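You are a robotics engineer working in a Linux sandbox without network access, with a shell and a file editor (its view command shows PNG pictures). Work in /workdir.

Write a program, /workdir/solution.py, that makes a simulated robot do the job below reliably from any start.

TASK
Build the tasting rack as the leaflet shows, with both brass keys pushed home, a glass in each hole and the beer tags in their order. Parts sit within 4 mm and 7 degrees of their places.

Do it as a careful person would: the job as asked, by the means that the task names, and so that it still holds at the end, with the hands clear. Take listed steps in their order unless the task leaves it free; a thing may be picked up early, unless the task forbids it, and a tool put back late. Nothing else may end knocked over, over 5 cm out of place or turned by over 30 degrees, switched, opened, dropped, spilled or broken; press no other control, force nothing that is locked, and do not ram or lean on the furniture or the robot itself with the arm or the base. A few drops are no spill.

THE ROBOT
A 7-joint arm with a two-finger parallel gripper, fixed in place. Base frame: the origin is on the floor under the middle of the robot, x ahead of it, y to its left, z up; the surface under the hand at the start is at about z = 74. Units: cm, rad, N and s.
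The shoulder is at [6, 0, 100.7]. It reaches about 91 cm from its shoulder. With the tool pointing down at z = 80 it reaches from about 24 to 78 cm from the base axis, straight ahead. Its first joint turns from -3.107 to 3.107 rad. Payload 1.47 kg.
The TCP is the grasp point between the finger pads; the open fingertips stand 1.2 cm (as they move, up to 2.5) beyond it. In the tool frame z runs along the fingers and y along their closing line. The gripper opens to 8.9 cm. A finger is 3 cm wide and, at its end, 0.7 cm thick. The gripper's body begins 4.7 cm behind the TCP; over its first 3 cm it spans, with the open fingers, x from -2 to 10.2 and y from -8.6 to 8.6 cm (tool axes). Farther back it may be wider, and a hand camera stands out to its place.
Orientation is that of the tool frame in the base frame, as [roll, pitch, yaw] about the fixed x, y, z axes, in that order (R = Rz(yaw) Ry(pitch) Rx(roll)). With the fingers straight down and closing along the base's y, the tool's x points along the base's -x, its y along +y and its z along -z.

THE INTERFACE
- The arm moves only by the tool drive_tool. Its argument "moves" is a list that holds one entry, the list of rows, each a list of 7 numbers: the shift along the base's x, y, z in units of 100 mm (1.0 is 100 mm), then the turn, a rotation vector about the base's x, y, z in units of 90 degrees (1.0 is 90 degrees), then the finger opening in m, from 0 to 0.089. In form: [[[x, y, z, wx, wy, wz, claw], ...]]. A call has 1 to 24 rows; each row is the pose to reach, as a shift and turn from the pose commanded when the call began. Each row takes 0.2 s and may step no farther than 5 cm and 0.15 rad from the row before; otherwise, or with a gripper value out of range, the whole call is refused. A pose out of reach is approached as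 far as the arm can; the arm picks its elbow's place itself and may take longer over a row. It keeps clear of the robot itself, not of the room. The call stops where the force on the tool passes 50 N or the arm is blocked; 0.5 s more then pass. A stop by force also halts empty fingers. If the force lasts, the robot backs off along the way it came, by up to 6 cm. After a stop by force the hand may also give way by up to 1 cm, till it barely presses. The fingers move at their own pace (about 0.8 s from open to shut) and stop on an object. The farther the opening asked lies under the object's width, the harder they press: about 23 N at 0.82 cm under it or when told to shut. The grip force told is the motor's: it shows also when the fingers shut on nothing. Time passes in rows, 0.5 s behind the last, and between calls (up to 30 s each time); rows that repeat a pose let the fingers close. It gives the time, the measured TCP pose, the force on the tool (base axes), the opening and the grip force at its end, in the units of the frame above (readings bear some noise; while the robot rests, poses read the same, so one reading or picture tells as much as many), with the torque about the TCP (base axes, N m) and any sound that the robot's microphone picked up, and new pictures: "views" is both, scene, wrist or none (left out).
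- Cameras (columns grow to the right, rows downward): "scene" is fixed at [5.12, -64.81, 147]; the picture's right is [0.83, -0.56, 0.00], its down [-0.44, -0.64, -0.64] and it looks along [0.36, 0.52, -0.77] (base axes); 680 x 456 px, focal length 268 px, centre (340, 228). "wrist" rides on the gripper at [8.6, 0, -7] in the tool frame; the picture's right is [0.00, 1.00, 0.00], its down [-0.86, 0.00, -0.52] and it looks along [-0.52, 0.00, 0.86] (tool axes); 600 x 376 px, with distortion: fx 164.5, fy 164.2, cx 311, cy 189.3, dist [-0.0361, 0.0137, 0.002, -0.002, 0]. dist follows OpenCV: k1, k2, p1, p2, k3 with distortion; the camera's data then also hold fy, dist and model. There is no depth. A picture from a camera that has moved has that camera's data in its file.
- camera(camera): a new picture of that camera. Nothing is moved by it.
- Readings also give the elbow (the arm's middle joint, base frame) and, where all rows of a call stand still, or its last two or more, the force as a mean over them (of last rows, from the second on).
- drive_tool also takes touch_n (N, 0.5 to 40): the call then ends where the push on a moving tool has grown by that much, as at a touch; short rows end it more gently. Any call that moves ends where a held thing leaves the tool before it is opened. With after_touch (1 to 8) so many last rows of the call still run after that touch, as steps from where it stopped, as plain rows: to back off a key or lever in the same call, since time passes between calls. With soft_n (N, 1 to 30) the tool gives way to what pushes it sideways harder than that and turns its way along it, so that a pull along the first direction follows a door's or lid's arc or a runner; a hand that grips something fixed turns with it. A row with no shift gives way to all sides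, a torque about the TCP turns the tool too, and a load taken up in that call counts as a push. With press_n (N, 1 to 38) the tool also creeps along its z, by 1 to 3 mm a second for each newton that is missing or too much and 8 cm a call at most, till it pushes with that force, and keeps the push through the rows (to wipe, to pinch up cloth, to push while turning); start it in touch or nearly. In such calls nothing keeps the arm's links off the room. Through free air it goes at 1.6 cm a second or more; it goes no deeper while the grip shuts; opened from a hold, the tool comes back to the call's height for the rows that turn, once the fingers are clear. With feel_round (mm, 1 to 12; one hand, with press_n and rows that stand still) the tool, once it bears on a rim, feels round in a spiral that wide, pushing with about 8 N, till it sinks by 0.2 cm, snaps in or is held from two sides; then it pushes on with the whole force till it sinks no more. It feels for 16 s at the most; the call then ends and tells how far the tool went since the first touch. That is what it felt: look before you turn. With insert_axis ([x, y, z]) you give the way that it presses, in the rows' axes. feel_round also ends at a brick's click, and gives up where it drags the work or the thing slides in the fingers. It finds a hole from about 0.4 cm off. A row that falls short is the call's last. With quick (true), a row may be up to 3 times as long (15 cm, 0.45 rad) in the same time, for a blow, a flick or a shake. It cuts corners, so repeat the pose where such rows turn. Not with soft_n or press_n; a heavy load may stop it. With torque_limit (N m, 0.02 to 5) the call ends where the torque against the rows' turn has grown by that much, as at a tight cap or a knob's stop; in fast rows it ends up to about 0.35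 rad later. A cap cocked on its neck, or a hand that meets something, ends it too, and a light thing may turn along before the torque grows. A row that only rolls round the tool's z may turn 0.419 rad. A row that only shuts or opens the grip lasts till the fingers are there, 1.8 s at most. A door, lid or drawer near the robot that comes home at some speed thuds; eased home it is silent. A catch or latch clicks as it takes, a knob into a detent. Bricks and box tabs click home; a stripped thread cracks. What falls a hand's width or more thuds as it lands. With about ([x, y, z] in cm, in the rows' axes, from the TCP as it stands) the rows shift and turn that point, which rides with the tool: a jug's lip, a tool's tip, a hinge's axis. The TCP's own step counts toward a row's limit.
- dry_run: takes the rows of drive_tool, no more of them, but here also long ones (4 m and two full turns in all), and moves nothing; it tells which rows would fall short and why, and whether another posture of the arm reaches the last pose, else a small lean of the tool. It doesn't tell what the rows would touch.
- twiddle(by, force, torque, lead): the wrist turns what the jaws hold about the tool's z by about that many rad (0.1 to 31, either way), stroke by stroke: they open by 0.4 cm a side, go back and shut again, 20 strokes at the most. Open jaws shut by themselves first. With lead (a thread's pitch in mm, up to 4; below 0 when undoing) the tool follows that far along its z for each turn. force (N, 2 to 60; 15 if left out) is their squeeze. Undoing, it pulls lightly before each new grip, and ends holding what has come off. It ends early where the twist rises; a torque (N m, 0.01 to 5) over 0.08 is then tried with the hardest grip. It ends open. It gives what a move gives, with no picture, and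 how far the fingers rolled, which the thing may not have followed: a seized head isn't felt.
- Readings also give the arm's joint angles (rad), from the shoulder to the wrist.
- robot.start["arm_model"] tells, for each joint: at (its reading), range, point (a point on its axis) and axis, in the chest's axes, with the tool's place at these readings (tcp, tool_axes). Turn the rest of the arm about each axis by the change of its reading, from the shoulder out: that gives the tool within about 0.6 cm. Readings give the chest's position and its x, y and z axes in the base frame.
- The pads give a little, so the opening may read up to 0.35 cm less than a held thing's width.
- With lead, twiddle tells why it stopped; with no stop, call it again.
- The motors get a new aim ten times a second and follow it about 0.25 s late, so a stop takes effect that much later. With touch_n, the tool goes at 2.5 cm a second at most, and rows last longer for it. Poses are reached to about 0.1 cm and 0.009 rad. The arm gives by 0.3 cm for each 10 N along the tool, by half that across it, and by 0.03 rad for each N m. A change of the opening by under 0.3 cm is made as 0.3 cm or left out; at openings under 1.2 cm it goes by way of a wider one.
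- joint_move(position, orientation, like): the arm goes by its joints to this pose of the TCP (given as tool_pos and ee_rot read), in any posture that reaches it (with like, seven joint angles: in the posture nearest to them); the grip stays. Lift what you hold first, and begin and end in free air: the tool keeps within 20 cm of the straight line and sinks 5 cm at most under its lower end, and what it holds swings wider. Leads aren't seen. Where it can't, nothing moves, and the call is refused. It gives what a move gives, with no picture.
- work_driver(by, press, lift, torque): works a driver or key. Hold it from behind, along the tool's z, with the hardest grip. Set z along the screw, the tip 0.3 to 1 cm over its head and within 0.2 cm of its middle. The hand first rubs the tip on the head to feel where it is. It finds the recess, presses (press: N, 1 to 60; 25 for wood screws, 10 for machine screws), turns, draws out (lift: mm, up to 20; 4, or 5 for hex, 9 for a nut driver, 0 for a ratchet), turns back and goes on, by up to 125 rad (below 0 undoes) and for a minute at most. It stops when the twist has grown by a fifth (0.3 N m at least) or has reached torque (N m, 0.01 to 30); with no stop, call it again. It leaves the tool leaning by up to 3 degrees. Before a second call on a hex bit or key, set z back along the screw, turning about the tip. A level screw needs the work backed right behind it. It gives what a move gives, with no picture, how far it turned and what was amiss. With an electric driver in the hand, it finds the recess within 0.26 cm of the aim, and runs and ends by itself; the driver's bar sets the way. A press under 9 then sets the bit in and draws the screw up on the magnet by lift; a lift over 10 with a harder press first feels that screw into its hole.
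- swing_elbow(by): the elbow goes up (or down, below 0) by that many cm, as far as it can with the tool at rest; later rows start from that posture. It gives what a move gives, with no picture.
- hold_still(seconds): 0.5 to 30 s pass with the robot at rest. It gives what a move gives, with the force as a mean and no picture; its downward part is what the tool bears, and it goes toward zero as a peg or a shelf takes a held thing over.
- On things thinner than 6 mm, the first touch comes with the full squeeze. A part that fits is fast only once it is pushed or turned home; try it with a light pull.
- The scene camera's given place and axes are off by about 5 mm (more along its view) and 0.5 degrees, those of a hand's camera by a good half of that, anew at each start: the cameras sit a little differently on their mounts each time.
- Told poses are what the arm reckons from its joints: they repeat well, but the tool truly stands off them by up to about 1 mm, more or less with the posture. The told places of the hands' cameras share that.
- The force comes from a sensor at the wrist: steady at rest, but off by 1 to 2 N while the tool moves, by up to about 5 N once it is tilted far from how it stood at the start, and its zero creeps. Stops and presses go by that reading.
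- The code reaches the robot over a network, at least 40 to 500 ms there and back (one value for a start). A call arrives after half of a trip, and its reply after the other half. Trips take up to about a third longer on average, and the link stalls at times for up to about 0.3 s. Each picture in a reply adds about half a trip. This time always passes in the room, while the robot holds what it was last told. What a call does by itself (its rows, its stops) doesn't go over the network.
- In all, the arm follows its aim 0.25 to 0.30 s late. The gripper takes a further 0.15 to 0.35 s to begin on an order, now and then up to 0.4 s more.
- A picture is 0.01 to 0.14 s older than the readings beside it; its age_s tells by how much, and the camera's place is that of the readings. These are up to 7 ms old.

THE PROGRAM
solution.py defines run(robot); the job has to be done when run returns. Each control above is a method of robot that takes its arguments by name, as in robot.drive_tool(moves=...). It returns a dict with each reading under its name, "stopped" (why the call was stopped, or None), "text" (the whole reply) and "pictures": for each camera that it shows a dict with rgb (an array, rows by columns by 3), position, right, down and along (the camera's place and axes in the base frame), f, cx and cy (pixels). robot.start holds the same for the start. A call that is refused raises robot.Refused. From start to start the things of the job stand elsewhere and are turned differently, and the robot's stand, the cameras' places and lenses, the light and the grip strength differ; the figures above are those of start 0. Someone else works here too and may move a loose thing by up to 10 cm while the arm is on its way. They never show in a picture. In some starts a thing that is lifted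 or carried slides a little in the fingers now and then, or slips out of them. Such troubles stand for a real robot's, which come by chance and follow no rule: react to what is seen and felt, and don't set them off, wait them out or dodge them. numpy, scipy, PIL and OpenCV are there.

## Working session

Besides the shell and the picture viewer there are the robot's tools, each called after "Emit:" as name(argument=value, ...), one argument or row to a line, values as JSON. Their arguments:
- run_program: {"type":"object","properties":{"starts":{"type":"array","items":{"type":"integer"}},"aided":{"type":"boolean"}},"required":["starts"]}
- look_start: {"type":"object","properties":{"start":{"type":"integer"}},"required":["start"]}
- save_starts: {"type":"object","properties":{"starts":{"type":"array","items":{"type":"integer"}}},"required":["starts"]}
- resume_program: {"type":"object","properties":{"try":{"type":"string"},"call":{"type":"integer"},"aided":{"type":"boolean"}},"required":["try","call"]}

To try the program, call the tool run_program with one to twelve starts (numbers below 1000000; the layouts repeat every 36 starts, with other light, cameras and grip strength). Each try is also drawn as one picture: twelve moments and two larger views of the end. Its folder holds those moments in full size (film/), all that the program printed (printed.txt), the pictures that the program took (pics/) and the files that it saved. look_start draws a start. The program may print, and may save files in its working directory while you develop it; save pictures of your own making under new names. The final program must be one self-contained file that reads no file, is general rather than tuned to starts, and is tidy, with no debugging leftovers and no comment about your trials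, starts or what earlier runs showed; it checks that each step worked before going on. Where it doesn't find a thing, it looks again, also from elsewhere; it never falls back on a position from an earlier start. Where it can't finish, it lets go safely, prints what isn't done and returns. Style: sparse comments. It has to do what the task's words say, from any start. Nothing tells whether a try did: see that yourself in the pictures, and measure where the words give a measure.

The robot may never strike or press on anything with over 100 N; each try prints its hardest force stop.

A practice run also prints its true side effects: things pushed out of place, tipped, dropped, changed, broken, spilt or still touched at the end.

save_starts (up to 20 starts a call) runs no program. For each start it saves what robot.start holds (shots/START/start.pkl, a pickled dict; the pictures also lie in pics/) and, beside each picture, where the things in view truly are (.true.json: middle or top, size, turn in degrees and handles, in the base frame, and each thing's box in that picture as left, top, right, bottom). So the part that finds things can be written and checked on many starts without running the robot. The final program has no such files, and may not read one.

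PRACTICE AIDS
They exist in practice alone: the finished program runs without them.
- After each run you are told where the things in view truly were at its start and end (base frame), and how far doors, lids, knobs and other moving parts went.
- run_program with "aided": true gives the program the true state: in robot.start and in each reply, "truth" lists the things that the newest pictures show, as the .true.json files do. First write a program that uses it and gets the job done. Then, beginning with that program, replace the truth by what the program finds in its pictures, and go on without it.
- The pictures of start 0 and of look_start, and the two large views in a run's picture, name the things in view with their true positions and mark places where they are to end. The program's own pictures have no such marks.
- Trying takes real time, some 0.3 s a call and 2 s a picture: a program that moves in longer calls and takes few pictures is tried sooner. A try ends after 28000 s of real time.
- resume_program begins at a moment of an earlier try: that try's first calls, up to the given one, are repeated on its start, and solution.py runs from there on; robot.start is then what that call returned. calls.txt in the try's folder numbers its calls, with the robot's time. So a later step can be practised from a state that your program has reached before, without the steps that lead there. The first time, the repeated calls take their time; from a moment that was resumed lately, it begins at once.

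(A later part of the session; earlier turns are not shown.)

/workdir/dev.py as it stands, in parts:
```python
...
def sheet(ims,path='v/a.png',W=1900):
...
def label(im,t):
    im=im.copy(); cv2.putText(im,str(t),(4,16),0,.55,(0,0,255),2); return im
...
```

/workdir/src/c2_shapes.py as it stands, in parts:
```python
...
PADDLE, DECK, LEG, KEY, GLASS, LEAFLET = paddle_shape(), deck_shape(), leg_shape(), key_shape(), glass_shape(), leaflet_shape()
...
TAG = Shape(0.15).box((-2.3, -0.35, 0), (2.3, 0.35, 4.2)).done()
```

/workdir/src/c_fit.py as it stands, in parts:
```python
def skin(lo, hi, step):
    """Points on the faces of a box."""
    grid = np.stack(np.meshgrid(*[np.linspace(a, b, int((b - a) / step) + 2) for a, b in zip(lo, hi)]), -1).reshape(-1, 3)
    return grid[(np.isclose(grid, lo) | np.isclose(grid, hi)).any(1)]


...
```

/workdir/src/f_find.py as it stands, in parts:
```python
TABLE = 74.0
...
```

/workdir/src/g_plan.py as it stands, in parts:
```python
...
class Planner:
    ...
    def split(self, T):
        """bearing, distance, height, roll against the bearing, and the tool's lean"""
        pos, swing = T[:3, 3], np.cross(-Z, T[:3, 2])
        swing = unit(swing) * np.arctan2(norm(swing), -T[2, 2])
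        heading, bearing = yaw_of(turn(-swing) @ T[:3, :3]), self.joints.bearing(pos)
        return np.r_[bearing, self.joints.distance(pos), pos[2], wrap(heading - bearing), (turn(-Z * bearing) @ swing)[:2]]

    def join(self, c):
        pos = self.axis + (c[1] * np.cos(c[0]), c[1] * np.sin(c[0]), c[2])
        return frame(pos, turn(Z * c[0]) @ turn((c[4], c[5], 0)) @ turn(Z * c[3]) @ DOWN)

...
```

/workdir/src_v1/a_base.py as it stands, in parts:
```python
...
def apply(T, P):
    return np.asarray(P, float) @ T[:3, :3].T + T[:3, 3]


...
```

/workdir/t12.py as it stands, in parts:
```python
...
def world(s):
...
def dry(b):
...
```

```bash
cd /workdir; cat src/c_fit.py src/f_find.py
```

```text
def skin(lo, hi, step):
    """Points on the faces of a box."""
    grid = np.stack(np.meshgrid(*[np.linspace(a, b, int((b - a) / step) + 2) for a, b in zip(lo, hi)]), -1).reshape(-1, 3)
    return grid[(np.isclose(grid, lo) | np.isclose(grid, hi)).any(1)]


def glass_radius(height):
    return 1.95 + 0.65 * height / 9.5


class Shape:
    """A part as sampled edges, each with its two faces, and as boxes that hide what is behind."""

    def __init__(self, step):
        self.step, self.rows, self.boxes, self.round = step, [], [], False

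    def edge(self, a, b, n1, n2, w1, w2, rim=0.12):
        a, b = np.array(a, float), np.array(b, float)
        length = norm(b - a)
        rim = min(rim, length / 3)
        count = max(2, int(length / self.step))
        for s in np.linspace(rim, length - rim, count):
            self.rows.append([*(a + (b - a) * s / length), *unit(b - a), *n1, *n2, w1, w2])
        return self

    def box(self, lo, hi, skip=(), solid=True):
        """skip names the faces whose edges are left out, such as 'z-'."""
        ends = np.array([lo, hi], float)
        size = ends[1] - ends[0]
        for k, i, j in ((0, 1, 2), (1, 0, 2), (2, 0, 1)):
            for si, sj in itertools.product((0, 1), repeat=2):
                if "xyz"[i] + "-+"[si] in skip or "xyz"[j] + "-+"[sj] in skip:
                    continue
                a, b = ends.copy()
                a[i] = b[i] = ends[si, i]
                a[j] = b[j] = ends[sj, j]
                self.edge(a, b, np.eye(3)[i] * (2 * si - 1), np.eye(3)[j] * (2 * sj - 1), size[j], size[i])
        if solid:
            self.boxes.append(ends)
        return self

    def slot(self, x, y, z, dx, dy):
        for s in (-1, 1):
            self.edge((x - dx / 2, y + s * dy / 2, z), (x + dx / 2, y + s * dy / 2, z), Z, Z, 9, 9)
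            self.edge((x + s * dx / 2, y - dy / 2, z), (x + s * dx / 2, y + dy / 2, z), Z, Z, 9, 9)
        return self

    def ring(self, x, y, z, r):
        for a in np.linspace(0, 2 * np.pi, int(2 * np.pi * r / self.step), endpoint=False):
            c, s = np.cos(a), np.sin(a)
            self.rows.append([x + r * c, y + r * s, z, -s, c, 0, *Z, *Z, 9, 9])
        return self

    def done(self):
        self.P, self.T, self.N1, self.N2, self.W = np.split(np.array(self.rows), [3, 6, 9, 12], axis=1)
        self.skin = self.surface(1.5)
        self.middle, self.size = (self.skin.min(0) + self.skin.max(0)) / 2, norm(np.ptp(self.skin, axis=0))
        return self

    def surface(self, step, inset=0.0):
        points = np.vstack([skin(lo + inset, hi - inset, step) for lo, hi in self.boxes])
        if self.round:
            points[:, :2] = unit(points[:, :2]) * (glass_radius(points[:, 2:]) - inset)
        return points


def hidden(P, solids):
    """Which points lie behind one of the (pose, box) solids; all in the camera's frame."""
    out = np.zeros(len(P), bool)
    for T, (lo, hi) in solids:
        back = inv(T)
        eye = back[:3, 3]
        d = apply(back, P) - eye
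        d[np.abs(d) < 1e-9] = 1e-9
        a, b = (lo - eye) / d, (hi - eye) / d
        enter, leave = np.minimum(a, b).max(1), np.maximum(a, b).min(1)
        out |= (enter < np.minimum(leave, 1)) & (leave > 0)
    return out


def solids_of(shape, T, grow=0.0):
    return [(T, box + np.array([[-grow], [grow]])) for box in shape.boxes]


class View:
    """One picture. told is the camera's pose as the robot gives it."""

    def __init__(self, pic, width=None):
        self.rgb = np.asarray(pic["rgb"], np.float32)
        self.told = frame(pic["position"], Rotation.from_matrix(
            np.array([pic["right"], pic["down"], pic["along"]]).T).as_matrix())
        self.pose = self.told
        self.f = np.array([pic["f"], pic.get("fy", pic["f"])])
        self.c = np.array([pic["cx"], pic["cy"]])
        self.dist = np.array(pic.get("dist", np.zeros(5)), float)
        self.free = np.ones(self.rgb.shape[:2], np.uint8)
        self.on_hand = width is not None
        if self.on_hand:
            self.mask_hand(width)

    def pixels(self, P):
        z = np.maximum(P[:, 2], 0.05)
        x, y = np.clip(P[:, 0] / z, -3, 3), np.clip(P[:, 1] / z, -3, 3)
        k1, k2, p1, p2, k3 = self.dist
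        r2 = x * x + y * y
        g = 1 + r2 * (k1 + r2 * (k2 + r2 * k3))
        return self.c + self.f * np.stack([x * g + 2 * p1 * x * y + p2 * (r2 + 2 * x * x),
                                           y * g + p1 * (r2 + 2 * y * y) + 2 * p2 * x * y], -1)

    def rays(self, uv):
        K = np.array([[self.f[0], 0, self.c[0]], [0, self.f[1], self.c[1]], [0, 0, 1]])
        xy = cv2.undistortPointsIter(np.asarray(uv, float).reshape(-1, 1, 2), K, self.dist, None, None, (3, 30, 1e-8))
        return unit(np.c_[xy.reshape(-1, 2), np.ones(len(xy))])

    def mask_hand(self, width):
        for corners in hand_outline(width):
            uv = self.pixels(apply(inv(MOUNT), corners))
            cv2.fillConvexPoly(self.free, cv2.convexHull(np.round(uv).astype(np.int32)), 0)

    def shows(self, uv, margin=3):
        h, w = self.free.shape
        u, v = np.round(uv).astype(int).T
        inside = (u >= margin) & (u < w - margin) & (v >= margin) & (v < h - margin)
        return inside & (self.free[np.clip(v, 0, h - 1), np.clip(u, 0, w - 1)] > 0)

    def sample(self, uv, image=None):
        uv = uv.astype(np.float32)
        return cv2.remap(self.rgb if image is None else image.astype(np.float32), uv[..., 0], uv[..., 1],
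                         cv2.INTER_CUBIC if image is None else cv2.INTER_LINEAR, borderMode=cv2.BORDER_REPLICATE)

    def at(self, points, image):
        """The image's values at points of the room, and which of the points are in view."""
        P = apply(inv(self.pose), points.reshape(-1, 3))
        uv, shape = self.pixels(P), points.shape[:-1]
        seen = self.shows(uv) & (P[:, 2] > 0.42 * norm(P))
        return self.sample(uv.reshape(-1, shape[-1], 2), image).reshape(shape + image.shape[2:]), seen.reshape(shape)


def visible_edges(view, shape, T, solids, masked=True):
    """The edge samples that should show clearly: indices, pixels and image normals. Faces of no width show only as an outline."""
    P, R = apply(T, shape.P), T[:3, :3]
    sight = unit(P)
    facing = np.stack([-(sight * (n @ R.T)).sum(1) for n in (shape.N1, shape.N2)], 1)
    breadth = facing * shape.W * view.f[0] / norm(P)[:, None]
    sliver = (breadth > 0.4) & (breadth < 2.5)
    uv = view.pixels(P)
    along = view.pixels(P + 0.01 * shape.T @ R.T) - uv
    ok = np.where(shape.W[:, 0] > 0, (breadth.max(1) > 2.5) & ~sliver.any(1), facing.prod(1) < 0) & (sight[:, 2] > 0.42)
    ok &= norm(along) > 0.002 * view.f[0] / norm(P)
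    ok &= view.shows(uv) if masked else (uv > 3).all(1) & (uv < np.array(view.free.shape[::-1]) - 4).all(1)
    idx = np.flatnonzero(ok)
    idx = idx[~hidden(P[idx], solids_of(shape, T, -0.03) * (not shape.round) + solids)]
    along = unit(along[idx])
    return idx, uv[idx], np.c_[-along[:, 1], along[:, 0]]


def seek_edges(view, uv, normal, reach):
    """How far along each normal the likeliest edge lies, and its contrast."""
    s = np.arange(-reach - 1.5, reach + 1.51, 0.25)
    side = np.c_[normal[:, 1], -normal[:, 0]]
    line = uv[:, None] + s[None, :, None] * normal[:, None]
    profile = sum(view.sample(line + k * side[:, None]) for k in (-1, 0, 1)) / 3
    level = profile.mean(2)
    slope = norm(profile[:, 6:] - profile[:, :-6]) / np.sqrt(40 + level.mean(1, keepdims=True))
    s = s[3:-3]
    peak = (slope[:, 1:-1] >= slope[:, :-2]) & (slope[:, 1:-1] > slope[:, 2:])
    score = peak * np.sqrt(slope[:, 1:-1]) * np.exp(-0.5 * (s[1:-1] / (0.8 * reach + 0.5)) ** 2)
    k, rows = score.argmax(1) + 1, np.arange(len(uv))
    a, b, c = (slope[rows, k + d] for d in (-1, 0, 1))
    offset = s[k] + 0.125 * (a - c) / np.minimum(a - 2 * b + c, -1e-6)
    return offset, b * (score.max(1) > 0)


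class Sight:
    """A shape in a view; place maps the unknowns to its pose in the camera's frame."""

    def __init__(self, view, shape, place, solids=(), masked=True):
        self.view, self.shape, self.place, self.solids, self.masked = view, shape, place, list(solids), masked


class Fit:
    """Least squares of model edges against picture edges, with a prior of the given spread about zero."""

    def __init__(self, sights, spread, reaches=(5, 3, 2, 1.5, 1.5), x=None):
        self.sights, self.spread = sights, np.array(spread, float)
        self.x = np.zeros(len(spread)) if x is None else np.array(x, float)
        for reach in reaches:
            self.step(reach)

    def step(self, reach):
        J, r, w, self.detail = [np.zeros((0, len(self.x)))], [[]], [[]], []
        for s in self.sights:
            T = s.place(self.x)
            idx, uv, normal = visible_edges(s.view, s.shape, T, s.solids, s.masked)
            if not len(idx):
                continue
            offset, contrast = seek_edges(s.view, uv, normal, reach)
            jac = np.zeros((len(idx), len(self.x)))
            for k, d in enumerate(np.eye(len(self.x)) * 1e-4):
                moved = s.place(self.x + d)
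                if not np.array_equal(moved, T):
                    jac[:, k] = ((s.view.pixels(apply(moved, s.shape.P[idx])) - uv) * normal).sum(1) / 1e-4
            J.append(jac)
            r.append(offset)
            w.append(np.clip((contrast - 0.5) / 2.0, 0, 1))
            self.detail.append((s, idx, uv, normal, offset, w[-1]))
        J, r, w = np.vstack(J), np.concatenate(r), np.concatenate(w)
        prior, dx = 1 / self.spread ** 2, np.zeros(len(self.x))
        for scale in np.geomspace(reach, max(0.35, reach / 5), 6):
            weight = w / (1 + ((r - J @ dx) / scale) ** 2) ** 2
            dx = np.linalg.solve((J.T * weight) @ J + np.diag(prior), (J.T * weight) @ r - prior * self.x)
        self.x = self.x + dx
        self.matches = int(((np.abs(r - J @ dx) < 0.7) & (w > 0.1)).sum())
        self.samples, self.share = len(r), self.matches / max(len(r), 1)


TABLE = 74.0


def ramp(v, zero, one):
    return np.clip((v - zero) / (one - zero), 0, 1)


def tints(rgb):
    """Warmth, greenness and brightness, on log scales."""
    r, g, b = np.moveaxis(np.log(np.maximum(rgb, 0) + 8), -1, 0)
    return np.stack([r - b, g - (r + b) / 2, (r + g + b) / 3], -1)


def table_tint(views):
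    """The table is the bluest broad surface in front of the robot."""
    spots = np.array([(x, y, TABLE) for x in range(25, 80, 2) for y in range(-50, 60, 2)], float)
    found = np.vstack([t[seen] for t, seen in (v.at(spots, tints(v.rgb)) for v in views)])
    return np.median(found[np.abs(found[:, 0] - np.percentile(found[:, 0], 12)) < 0.1], 0)


def is_table(t):
    return ramp(np.abs(t[..., 0]), 0.25, 0.12)


def is_wood(t):
    return ramp(t[..., 0], 0.5, 0.7) * ramp(t[..., 2], -0.6, -0.3)


def is_white(t):
    return ramp(np.abs(t[..., 0] - 0.36), 0.24, 0.14) * ramp(t[..., 2], -0.15, 0.1)


def is_brass(t):
    return ramp(t[..., 0], 0.25, 0.65) * ramp(t[..., 1], 0.0, 0.08)


class Plan:
    """A level grid over the table, onto which the views are laid."""

    def __init__(self, z, cell, lo=(-5, -80), hi=(110, 100)):
        x, y = np.meshgrid(np.arange(lo[0], hi[0], cell), np.arange(lo[1], hi[1], cell))
        self.cell, self.points = cell, np.stack([x, y, np.full_like(x, z)], -1)

    def lay(self, view, image):
        return view.at(self.points, image)

    def mean(self, views, feature):
        layers = [self.lay(v, feature(v.tint)) for v in views]
        return sum(m * seen for m, seen in layers) / np.maximum(sum(seen * 1.0 for _, seen in layers), 1)

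    def peaks(self, score, apart, floor, count):
        """Grid indices of the best separate maxima."""
        score, found = score.copy(), []
        while len(found) < count and score.max() > floor:
            at = np.unravel_index(score.argmax(), score.shape)
            found.append(at)
            score[norm(self.points - self.points[at]) < apart] = -np.inf
        return found

    def match(self, layer, pattern, yaws, count=3):
        """Poses at which the pattern, a weight for each (x, y), agrees best with the layer."""
        span = np.arange(-int(30 / self.cell), int(30 / self.cell) + 1) * self.cell
        x, y = np.meshgrid(span, span)
        best, best_yaw = np.full(layer.shape, -1.0), np.zeros(layer.shape)
        for yaw in yaws:
            kernel = pattern(x * np.cos(yaw) + y * np.sin(yaw), y * np.cos(yaw) - x * np.sin(yaw))
            score = cv2.filter2D(layer.astype(np.float32), -1, (kernel / np.abs(kernel).sum()).astype(np.float32),
                                 borderType=cv2.BORDER_CONSTANT)
            best_yaw[score > best], best = yaw, np.maximum(score, best)
        return [(best[at], flat(*self.points[at], best_yaw[at])) for at in self.peaks(best, 6, 0.3, count)]


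def within(x, y, x0, x1, y0, y1):
    return ((x > x0) & (x < x1) & (y > y0) & (y < y1)) * 1.0


def paddle_pattern(x, y):
    inside = np.maximum(within(x, y, -19.6, 19.6, -6, 6), 2 * within(x, y, 19.6, 26, -1.7, 1.7))
    return inside - 1.5 * (inside == 0) * within(x, y, -25, 28, -8, 8)


def deck_pattern(x, y):
    inside = within(x, y, -19.8, 19.8, -3, 3)
    holes = (np.hypot(wrap(x, 6.2), y) < 2.44) & (np.abs(x) < 15)
    return inside * ~holes * 2 - 0.7 * holes - (inside == 0) * within(x, y, -22.5, 22.5, -5, 5)


def block_pattern(x, y):
    inside = within(x, y, -7, 7, -10, 10)
    return inside * (1 - 0.7 * within(x, y, -5.5, 5.5, -8.5, 8.5)) - (inside == 0) * within(x, y, -9.5, 9.5, -12.5, 12.5)


def leaflet_pattern(x, y):
    return within(x, y, -21, 21, 0, 4) - within(x, y, -23, 23, -3, 0) - 3 * within(np.abs(x), y, 22.5, 25.5, -2, 1.5)


def degrees(first, last, step=3):
    return np.radians(np.arange(first, last, step))


def spot_paddle(views):
    plan = Plan(TABLE + 2.1, 0.5)
    return plan.match(plan.mean(views, lambda t: is_wood(t) - is_table(t)), paddle_pattern, degrees(0, 360))


def spot_deck(views):
    plan = Plan(TABLE + 1.2, 0.5)
    return plan.match(plan.mean(views, lambda t: is_wood(t) - is_table(t)), deck_pattern, degrees(0, 180))


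def deck_outline(x, y):
    rings = np.where(np.abs(x) < 15.5, np.abs(np.hypot(wrap(x, 6.2), y) - 2.44), 9)
    return (np.minimum(np.abs(np.maximum(np.abs(x) - 19.8, np.abs(y) - 3)), rings) < 0.2) * 1.0


def is_edge(t):
    t = cv2.GaussianBlur(t, (0, 0), 1.0)
    return ramp(np.hypot(norm(cv2.Sobel(t, -1, 1, 0)), norm(cv2.Sobel(t, -1, 0, 1))), 0.1, 0.6)


def spot_fallen_deck(views, spot, yaw):
    """On the paddle the deck shows only by its edges."""
    plans = [Plan(TABLE + height, 0.25, spot - 31, spot + 31) for height in (1.2, 3.3, 5.5, 7.1, 10.8)]
    return [pose for plan in plans for _, pose in plan.match(plan.mean(views, is_edge), deck_outline, yaw + degrees(-30, 31, 2), 2)]


def spot_block(views):
    plan = Plan(TABLE + 1.6, 0.5)
    return plan.match(plan.mean(views, lambda t: is_white(t) - is_table(t)), block_pattern, degrees(0, 180))


def spot_leaflet(views):
    plan = Plan(TABLE + 0.3, 0.5)
    found = plan.match(plan.mean(views, lambda t: is_white(t) - is_table(t)), leaflet_pattern, degrees(-180, 0, 2))
    return [(score, pose @ LEAFLET_LEAN) for score, pose in found]


def spot_glasses(views, plan, count):
    """Glasses show as thin bright rings at the height of their rims."""
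    span = np.arange(-int(3 / plan.cell), int(3 / plan.cell) + 1) * plan.cell
    x, y = np.meshgrid(span, span)
    ring = np.exp(-0.5 * ((np.hypot(x, y) - 2.48) / 0.15) ** 2).astype(np.float32)
    total = weight = 0
    for view in views:
        layer, seen = plan.lay(view, np.log(view.rgb.min(2) + 8))
        disc = cv2.getStructuringElement(cv2.MORPH_ELLIPSE, (int(1.3 / plan.cell) | 1,) * 2)
        ridge = ramp(cv2.morphologyEx(layer, cv2.MORPH_TOPHAT, disc), 0.04, 0.25) * seen
        cover = cv2.filter2D(seen.astype(np.float32), -1, ring / ring.sum())
        inner = cv2.filter2D(ridge, -1, (np.hypot(x, y) < 1.8) / (np.hypot(x, y) < 1.8).sum())
        total += (cv2.filter2D(ridge, -1, ring / ring.sum()) - 0.7 * inner) * (cover > 0.6)
        weight += cover * (cover > 0.6)
    score = total / np.maximum(weight, 1.3 if len(views) > 1 else 0.8)
    return [(score[at], frame(plan.points[at] - Z * GLASS_HEIGHT)) for at in plan.peaks(score, 4.5, 0.2, count)]


def rim_near(view, pose):
    """The best rim within a centimetre of where a standing glass is thought to be."""
    pos = pose[:3, 3]
    rims = spot_glasses([view], Plan(pos[2] + GLASS_HEIGHT, 0.08, pos - 4.4, pos + 4.4), 3)
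    return next(((score, frame(p[:3, 3], pose[:3, :3])) for score, p in rims if norm(p[:3, 3] - pos) < 1), (0, pose))


class Thing:
    """base is what it stands in; last is where it was when it got lost; sure, that a search has borne its pose out."""

    def __init__(self, name, shape, pose=None):
        self.name, self.shape, self.pose, self.base = name, shape, pose, None
        self.last, self.sure = None, False

    @property
    def pos(self):
        return self.pose[:3, 3]

    @property
    def middle(self):
        return apply(self.pose, self.shape.middle)

    @property
    def upright(self):
        return self.pose[2, 2] > 0.995

    def lose(self, why):
        self.last, self.pose, self.base = self.pose, None, None
        return Trouble(f"the {self.name} {why}")


def solids_in(view, things, grow=0.0):
    return [s for t in things for s in solids_of(t.shape, inv(view.pose) @ t.pose, grow)]


class Blob:
    """The pixels round a spot, for comparing a colour's outline with that of a shape."""

    def __init__(self, views, centre, radius, feature, others):
        self.patches = []
        span = np.linspace(-radius, radius, 29)
        disc = np.array([(a, b) for a in span for b in span if np.hypot(a, b) <= radius])
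        for view in views:
            ahead = centre - view.pose[:3, 3]
            right = unit(np.cross(ahead, view.pose[:3, 1]))
            points = centre + disc[:, :1] * right + disc[:, 1:] * unit(np.cross(ahead, right))
            value, seen = view.at(points, view.tint)
            far = apply(inv(view.pose), points) * 1.6
            seen &= ~hidden(far, solids_in(view, others, 0.25))
            if seen.mean() > 0.3 and is_table(value[seen]).mean() > 0.3:
                self.patches.append((inv(view.pose), far[seen], feature(value[seen]), min(1, 25 / norm(ahead))))

    def overlap(self, shape, pose):
        both = either = 0
        for back, far, value, weight in self.patches:
            inside = hidden(far, solids_of(shape, back @ pose))
            both += weight * value[inside].sum()
            either += weight * (inside.sum() + value[~inside].sum())
        return both / max(either, 30)

    def best(self, shape, poses):
        """Slides and turns the likeliest of the poses over the table until the outlines agree."""
        found = []
        for score, pose in sorted(((self.overlap(shape, p), p) for p in poses), key=lambda c: -c[0])[:4]:
            for step in (0.4, 0.4, 0.2, 0.2, 0.1, 0.1):
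                for dx, dy, yaw in np.r_[np.eye(3), -np.eye(3)] * (step, step, step / 2):
                    other = frame(pose[:3, 3] + (dx, dy, 0), turn(Z * yaw) @ pose[:3, :3])
                    score, pose = max((score, pose), (self.overlap(shape, other), other), key=lambda c: c[0])
            found.append((score, pose))
        return max(found, key=lambda c: c[0])


def key_at(views, spot, others):
    blob = Blob(views, np.r_[spot[:2], TABLE + 0.8], 3.2, is_brass, others)
    return blob.best(KEY, [flat(*spot[:2], TABLE, yaw) @ frame((-0.5, 0, 0)) for yaw in degrees(0, 360, 20)])


def spot_keys(views, others, plan, count):
    """Keys are small brass blobs with bare table round them."""
    obstacles = Obstacles(others)
    free = np.array([obstacles.nearest(row) > 0.5 for row in plan.points])
    brass = (plan.mean(views, is_brass) * free).astype(np.float32)
    busy = (plan.mean(views, lambda t: 1 - is_table(t)) * free).astype(np.float32)
    near, wide = (cv2.GaussianBlur(m, (0, 0), s / plan.cell) for m, s in ((brass, 0.7), (busy, 3.0)))
    spots = [plan.points[at] for at in plan.peaks(near - wide, 3, 0.1, count + 3)]
    return sorted((key_at(views, spot, others) for spot in spots), key=lambda c: -c[0])


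class Obstacles:
    """The boxes of some things, for measuring distances to them."""

    def __init__(self, things):
        rows = [(inv(t.pose), lo, hi, t.shape.round) for t in things for lo, hi in t.shape.boxes]
        self.back, self.lo, self.hi, self.round = (np.array(column) for column in zip(*rows))

    def distances(self, points, boxes=slice(None)):
        """Signed distances, a row for each box."""
        back, hi, cylinder = self.back[boxes], self.hi[boxes, :, None], self.round[boxes]
        local = back[:, :3, :3] @ points.T + back[:, :3, 3:]
        d = np.maximum(self.lo[boxes, :, None] - local, local - hi)
        d[cylinder, 0], d[cylinder, 1] = np.hypot(local[cylinder, 0], local[cylinder, 1]) - hi[cylinder, 0], -9
        return np.sqrt((np.maximum(d, 0) ** 2).sum(1)) + np.minimum(d.max(1), 0)

    def nearest(self, points):
        return self.distances(points).min(0)

    def clearance(self, T, cloud, most):
        near = self.distances(apply(T, cloud.centres)) < most + 2.6
        if not near.any():
            return most
        return min(most, self.distances(apply(T, cloud.points[near.any(0)[cloud.index]]), near.any(1)).min())
```

```bash
cd /workdir; cat q22.py q13.py t12.py q18.py; nproc
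```

```text
exec(open('dev.py').read())
import time
run='016_start16'
L=readlog(run)
class R: start=L[0][3]
for n,table,thing,V,spot,t in searches(run):
    break
table.locate(thing,V,spot); print(thing.pose)
h=Builder(R); h.table=table
pickle.dump(state_of(table),open('s16.pkl','wb'))
for side in [SIDES[0]]+RESTS[LEG]:
    P=pinches(LEG,[thing.pose[2,:3],side[2]])
    print(side[2],len(P))
    for nm,among in (('all',table.others(thing)),('fixed',[table.paddle,table.leaflet]),('leaf',[table.leaflet]),('pad',[table.paddle])):
        ob=Obstacles(among)
        r=[(min(ob.clearance(thing.pose@G@Q,hand_cloud(hold.open),1.5) for Q in (np.eye(4),frame(-Z*4.5))),h.merit(thing.pose@G,hold.open,ob),hold.width,h.arm.joints.bend(thing.pose@G)) for f,hold,G in P]
        if r: print('  ',nm,np.array(max(r)),sum(x[1]>-99 for x in r))
exec(open('/workdir/q6.py').read().split("if __name__")[0])
class R: pass
B={}
for key,(name,table,thing,dropped,V,t,where) in alldrops():
    if len(sys.argv)>1 and not any(a in name for a in sys.argv[1:]): continue
    K=pickle.load(open('known2.pkl','rb'))
    r=R(); r.start=pickle.load(open(f'shots/{key[0]}/start.pkl','rb')); b=Builder(r); b.table=table
    thing.pose=K[key[0]].get(table.all.index(thing))
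    if thing.pose is None: continue
    thing.pose=levelled(thing.shape,oriented(thing.shape,thing.pose,V,table.others(thing)))
    W=[View(r.start['pictures']['scene'])]; W[0].tint=tints(W[0].rgb)-table_tint(W); table.map_top(W)
    out=[]; t0=time.time()
    def pick(g): b.g=g
    def put(p):
        g=b.g; l=[np.degrees(np.arccos(-(P@g.tool)[2,2])) for P in (g.thing.pose@g.pick_turn,p)]
        out.append('%s w%.1f m%.1f lean %.0f/%.0f ->%.0f'%('' if g.thing is thing else g.thing.name,g.hold.width,g.merit,*l,tilt_of(p))); g.thing.pose=p; g.thing.base=None
    b.pick,b.set_down=pick,put; tl=tilt_of(thing.pose)
    try:
        for _ in range(4):
            b.relay(thing)
            if not b.astray(thing) and b.g.thing is thing: break
    except Trouble as e: out.append(str(e))
    print(key,name[:5],where,'%.0f'%tl,out,'%.0fs'%(time.time()-t0),flush=True)
exec(open('dev.py').read())
from tab import truth
import time
class R: pass
def leaf(s,t,r,V):
    f=f'v/leaf{s}.npy'
    if os.path.exists(f): return np.load(f)
    if os.path.exists(f'runs/008_start{s}'):
        W=cached()[s][0][1:6]
    else:
        w=View(r.start['pictures']['wrist'],8.9); w.tint=tints(w.rgb)-table_tint([w]); W=V+[w]
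    plan=Plan(TABLE+.3,.5); c=plan.match(plan.mean(W,lambda t:is_white(t)-is_table(t)),leaflet_pattern,degrees(-180,0,2),8)
    ok=t.choose(t.leaflet,W,[p@LEAFLET_LEAN for _,p in c if norm((p-t.paddle.pose)[:3,3])<26]); print(s,'leaflet',ok)
    np.save(f,t.leaflet.pose); return t.leaflet.pose
def world(s):
    r=R(); r.start=pickle.load(open(f'shots/{s}/start.pkl','rb')); b=Builder(r); t=b.table; T=truth(s)
    if not all(k in T for k in ('flight paddle','glass deck','rack leg')): return None
    t.paddle.pose=tpose(T['flight paddle'][0],76.1,-3.3); t.deck.pose=tpose(T['glass deck'][0],75.2)
    lg=T['rack leg']; B=tpose(dict(centre=np.mean([x['centre'] for x in lg],0),yaw=lg[0]['yaw']),75.6,4); t.block.pose=B
    for p,h in zip(t.legs+t.tags,[(-4,-5,0),(-4,5,0)]+[(3.05,4.2*(k-2),-1.1) for k in (3,0,4,1,2)]): p.pose,p.base=B@frame(h),t.block
    for p,k in zip(t.keys,T['brass key']): p.pose=tpose(k,74)
    for p,k in zip(t.glasses,T['flight glass']): p.pose=tpose(k,74)
    V=[View(r.start['pictures']['scene'])]; V[0].tint=tints(V[0].rgb)-table_tint(V)
    t.leaflet.pose=leaf(s,t,r,V)
    t.map_top(V)
    return b
def dry(b):
    t=b.table; out=[]; b.arm.aim=b.lookout(0,45,100,0)
    def go(T,w):
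        pts=hand_points(w)
        if t.held: pts=np.vstack([pts,apply(b.in_hand,t.held.shape.skin)])
        if b.planner.route(b.arm.aim,T,Cloud(pts),Obstacles(t.others())) is None: out.append('NOWAY')
        b.arm.aim=T
    def pick(g):
        g.thing.pose=g.thing.pose@g.pick_turn; T=g.thing.pose@g.tool; go(T@frame(-Z*HOVER),g.hold.open); b.arm.aim=shifted(T,2*Z); t.held=g.thing; b.in_hand=inv(g.tool); b.grip=g
        l=norm(b.planner.split(T)[4:])
        if b.arm.joints.bend(T)<.25 or g.merit<.3: out.append('%s l%.2f m%.1f b%.2f'%(g.thing.name[:4],l,g.merit,b.arm.joints.bend(T)))
    def put(pose,e):
        T=pose@b.grip.tool; (b.arm.joints.bend(T)<.25) and out.append('put b%.2f'%b.arm.joints.bend(T)); go(shifted(T,Z*e),b.grip.hold.width); t.held.pose=pose; t.held=None; b.arm.aim=T@frame(-Z*HOVER)
    def ins(place):
        th=t.held; put(t.paddle.pose@place@frame(X*2.6*(th.shape is KEY)),ENTRY.get(th.shape,0)+1.5); th.pose=t.paddle.pose@place; th.base=t.paddle
    b.pick=pick; b.insert=b.insert_key=ins; b.set_down=lambda p:(out.append('moved '+t.held.name),put(p,3)); t.known=True
    try:
        for _ in range(30):
            if not b.open_steps(): break
            b.act()
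        else: out.append('TROUBLE loop')
    except Trouble as e: out.append('TROUBLE '+str(e))
    return out
if __name__=='__main__':
  for s in map(int,sys.argv[1:]):
    b=world(s); t0=time.time()
    if b is None or any(x.pose is None for x in b.table.all): print(s,'incomplete'); continue
    L=inv(b.table.paddle.pose)@b.table.leaflet.pose
    print(s,'; '.join(dry(b)),'%.0fs'%(time.time()-t0),flush=True)
exec(open('/workdir/dev.py').read())
import time
last={}
def log(*a):
    if a[0]=='locate': last['s']=a[2]
    if a[0]=='first': last['f']=a[1]
only=os.environ.get('ONLY','')
for pat in sys.argv[1:]:
  for d in sorted(glob.glob(f'runs/{pat}*')):
    if not os.path.exists(d+'/dumps.pkl'): continue
    seen=[]
    for n,table,thing,V,spot,t in searches(d[5:]):
        if only not in thing.name or (t and t['centre'] in seen[-2:] and seen.count(t['centre'])>1): continue
        seen.append(t and t['centre'])
        t0=time.time(); last.update(s=9,f=9); ok=table.locate(thing,V,spot)
        print(d[5:],n,thing.name,'sc %.2f>%.2f'%(last['f'],last['s']),'err %.2f tilt %.0f/%.0f'%(norm(thing.middle-t['centre']),np.degrees(np.arccos(min(1,thing.pose[2,2]))),t['tilt']) if ok and t else (ok,t and t['centre'],ok and thing.middle),'%.0fs'%(time.time()-t0),flush=True)
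2
```

```bash
cd /workdir; cat > t14.py <<'EOF'
# top view of carried routes
exec(open('t12.py').read().split("if __name__")[0])
def px(p): return (int(330-p[1]*4.4),int(440-p[0]*4.4))
def top(t,im):
    for th in t.all:
        for lo,hi in th.shape.boxes:
            P=apply(th.pose,skin(lo,hi,9) if th.shape is not GLASS else th.shape.skin)
            cv2.polylines(im,[cv2.convexHull(np.array([px(p) for p in P]))],True,(90,90,90),1,cv2.LINE_AA)
ims=[]
for s in map(int,sys.argv[1:]):
    b=world(s); im=np.full((400,620,3),255,np.uint8); top(b.table,im)
    route=b.planner.route
    def r(start,goal,cloud,ob,*a,**k):
        out=route(start,goal,cloud,ob,*a,**k)
        th=b.table.held
        if th and out is not None:
            P=[apply(T@b.in_hand,th.shape.middle) for T in [start]+out+[goal]]
            col={LEG:(0,120,0),TAG:(255,0,0),KEY:(0,170,255),GLASS:(200,200,0),DECK:(0,0,255)}[th.shape]
            cv2.polylines(im,[np.array([px(p) for p in P])],False,col,1,cv2.LINE_AA)
            H.append('%s%.0f'%(th.name[0],max(p[2] for p in P)-TABLE))
        return out
    H=[]; b.planner.route=r; print(s,dry(b),' '.join(H)); ims.append(label(im,s))
sheet(ims)
EOF
OMP_NUM_THREADS=1 python3 t14.py 0 2 9 16 32 34
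```

```text
0 [] l14 l14 d15 k16 k13 p16 w12 p16 a16 s16 g19 g19 g19 g16 g28
2 ['moved key', 'key l0.60 m0.3 b0.37', 'moved key'] l14 l14 d15 k14 k16 k14 k16 p12 w16 p9 a16 s12 g19 g23 g23 g16 g19
9 ['moved key'] l14 l18 d15 k16 k14 k13 p16 w6 p16 a9 s16 g19 g16 g19 g28 g28
16 ['moved key'] l14 l18 d15 k16 k14 k16 p12 w12 p12 a12 s16 g19 g19 g19 g16 g28
32 ['moved key'] l14 l14 d15 k16 k4 k16 p9 w9 p12 a12 s12 g16 g19 g19 g19 g28
34 ['pale l0.15 m-0.3 b0.85'] l14 l18 d15 k16 k16 p16 w12 p16 a12 s16 g19 g19 g19 g19 g28
```

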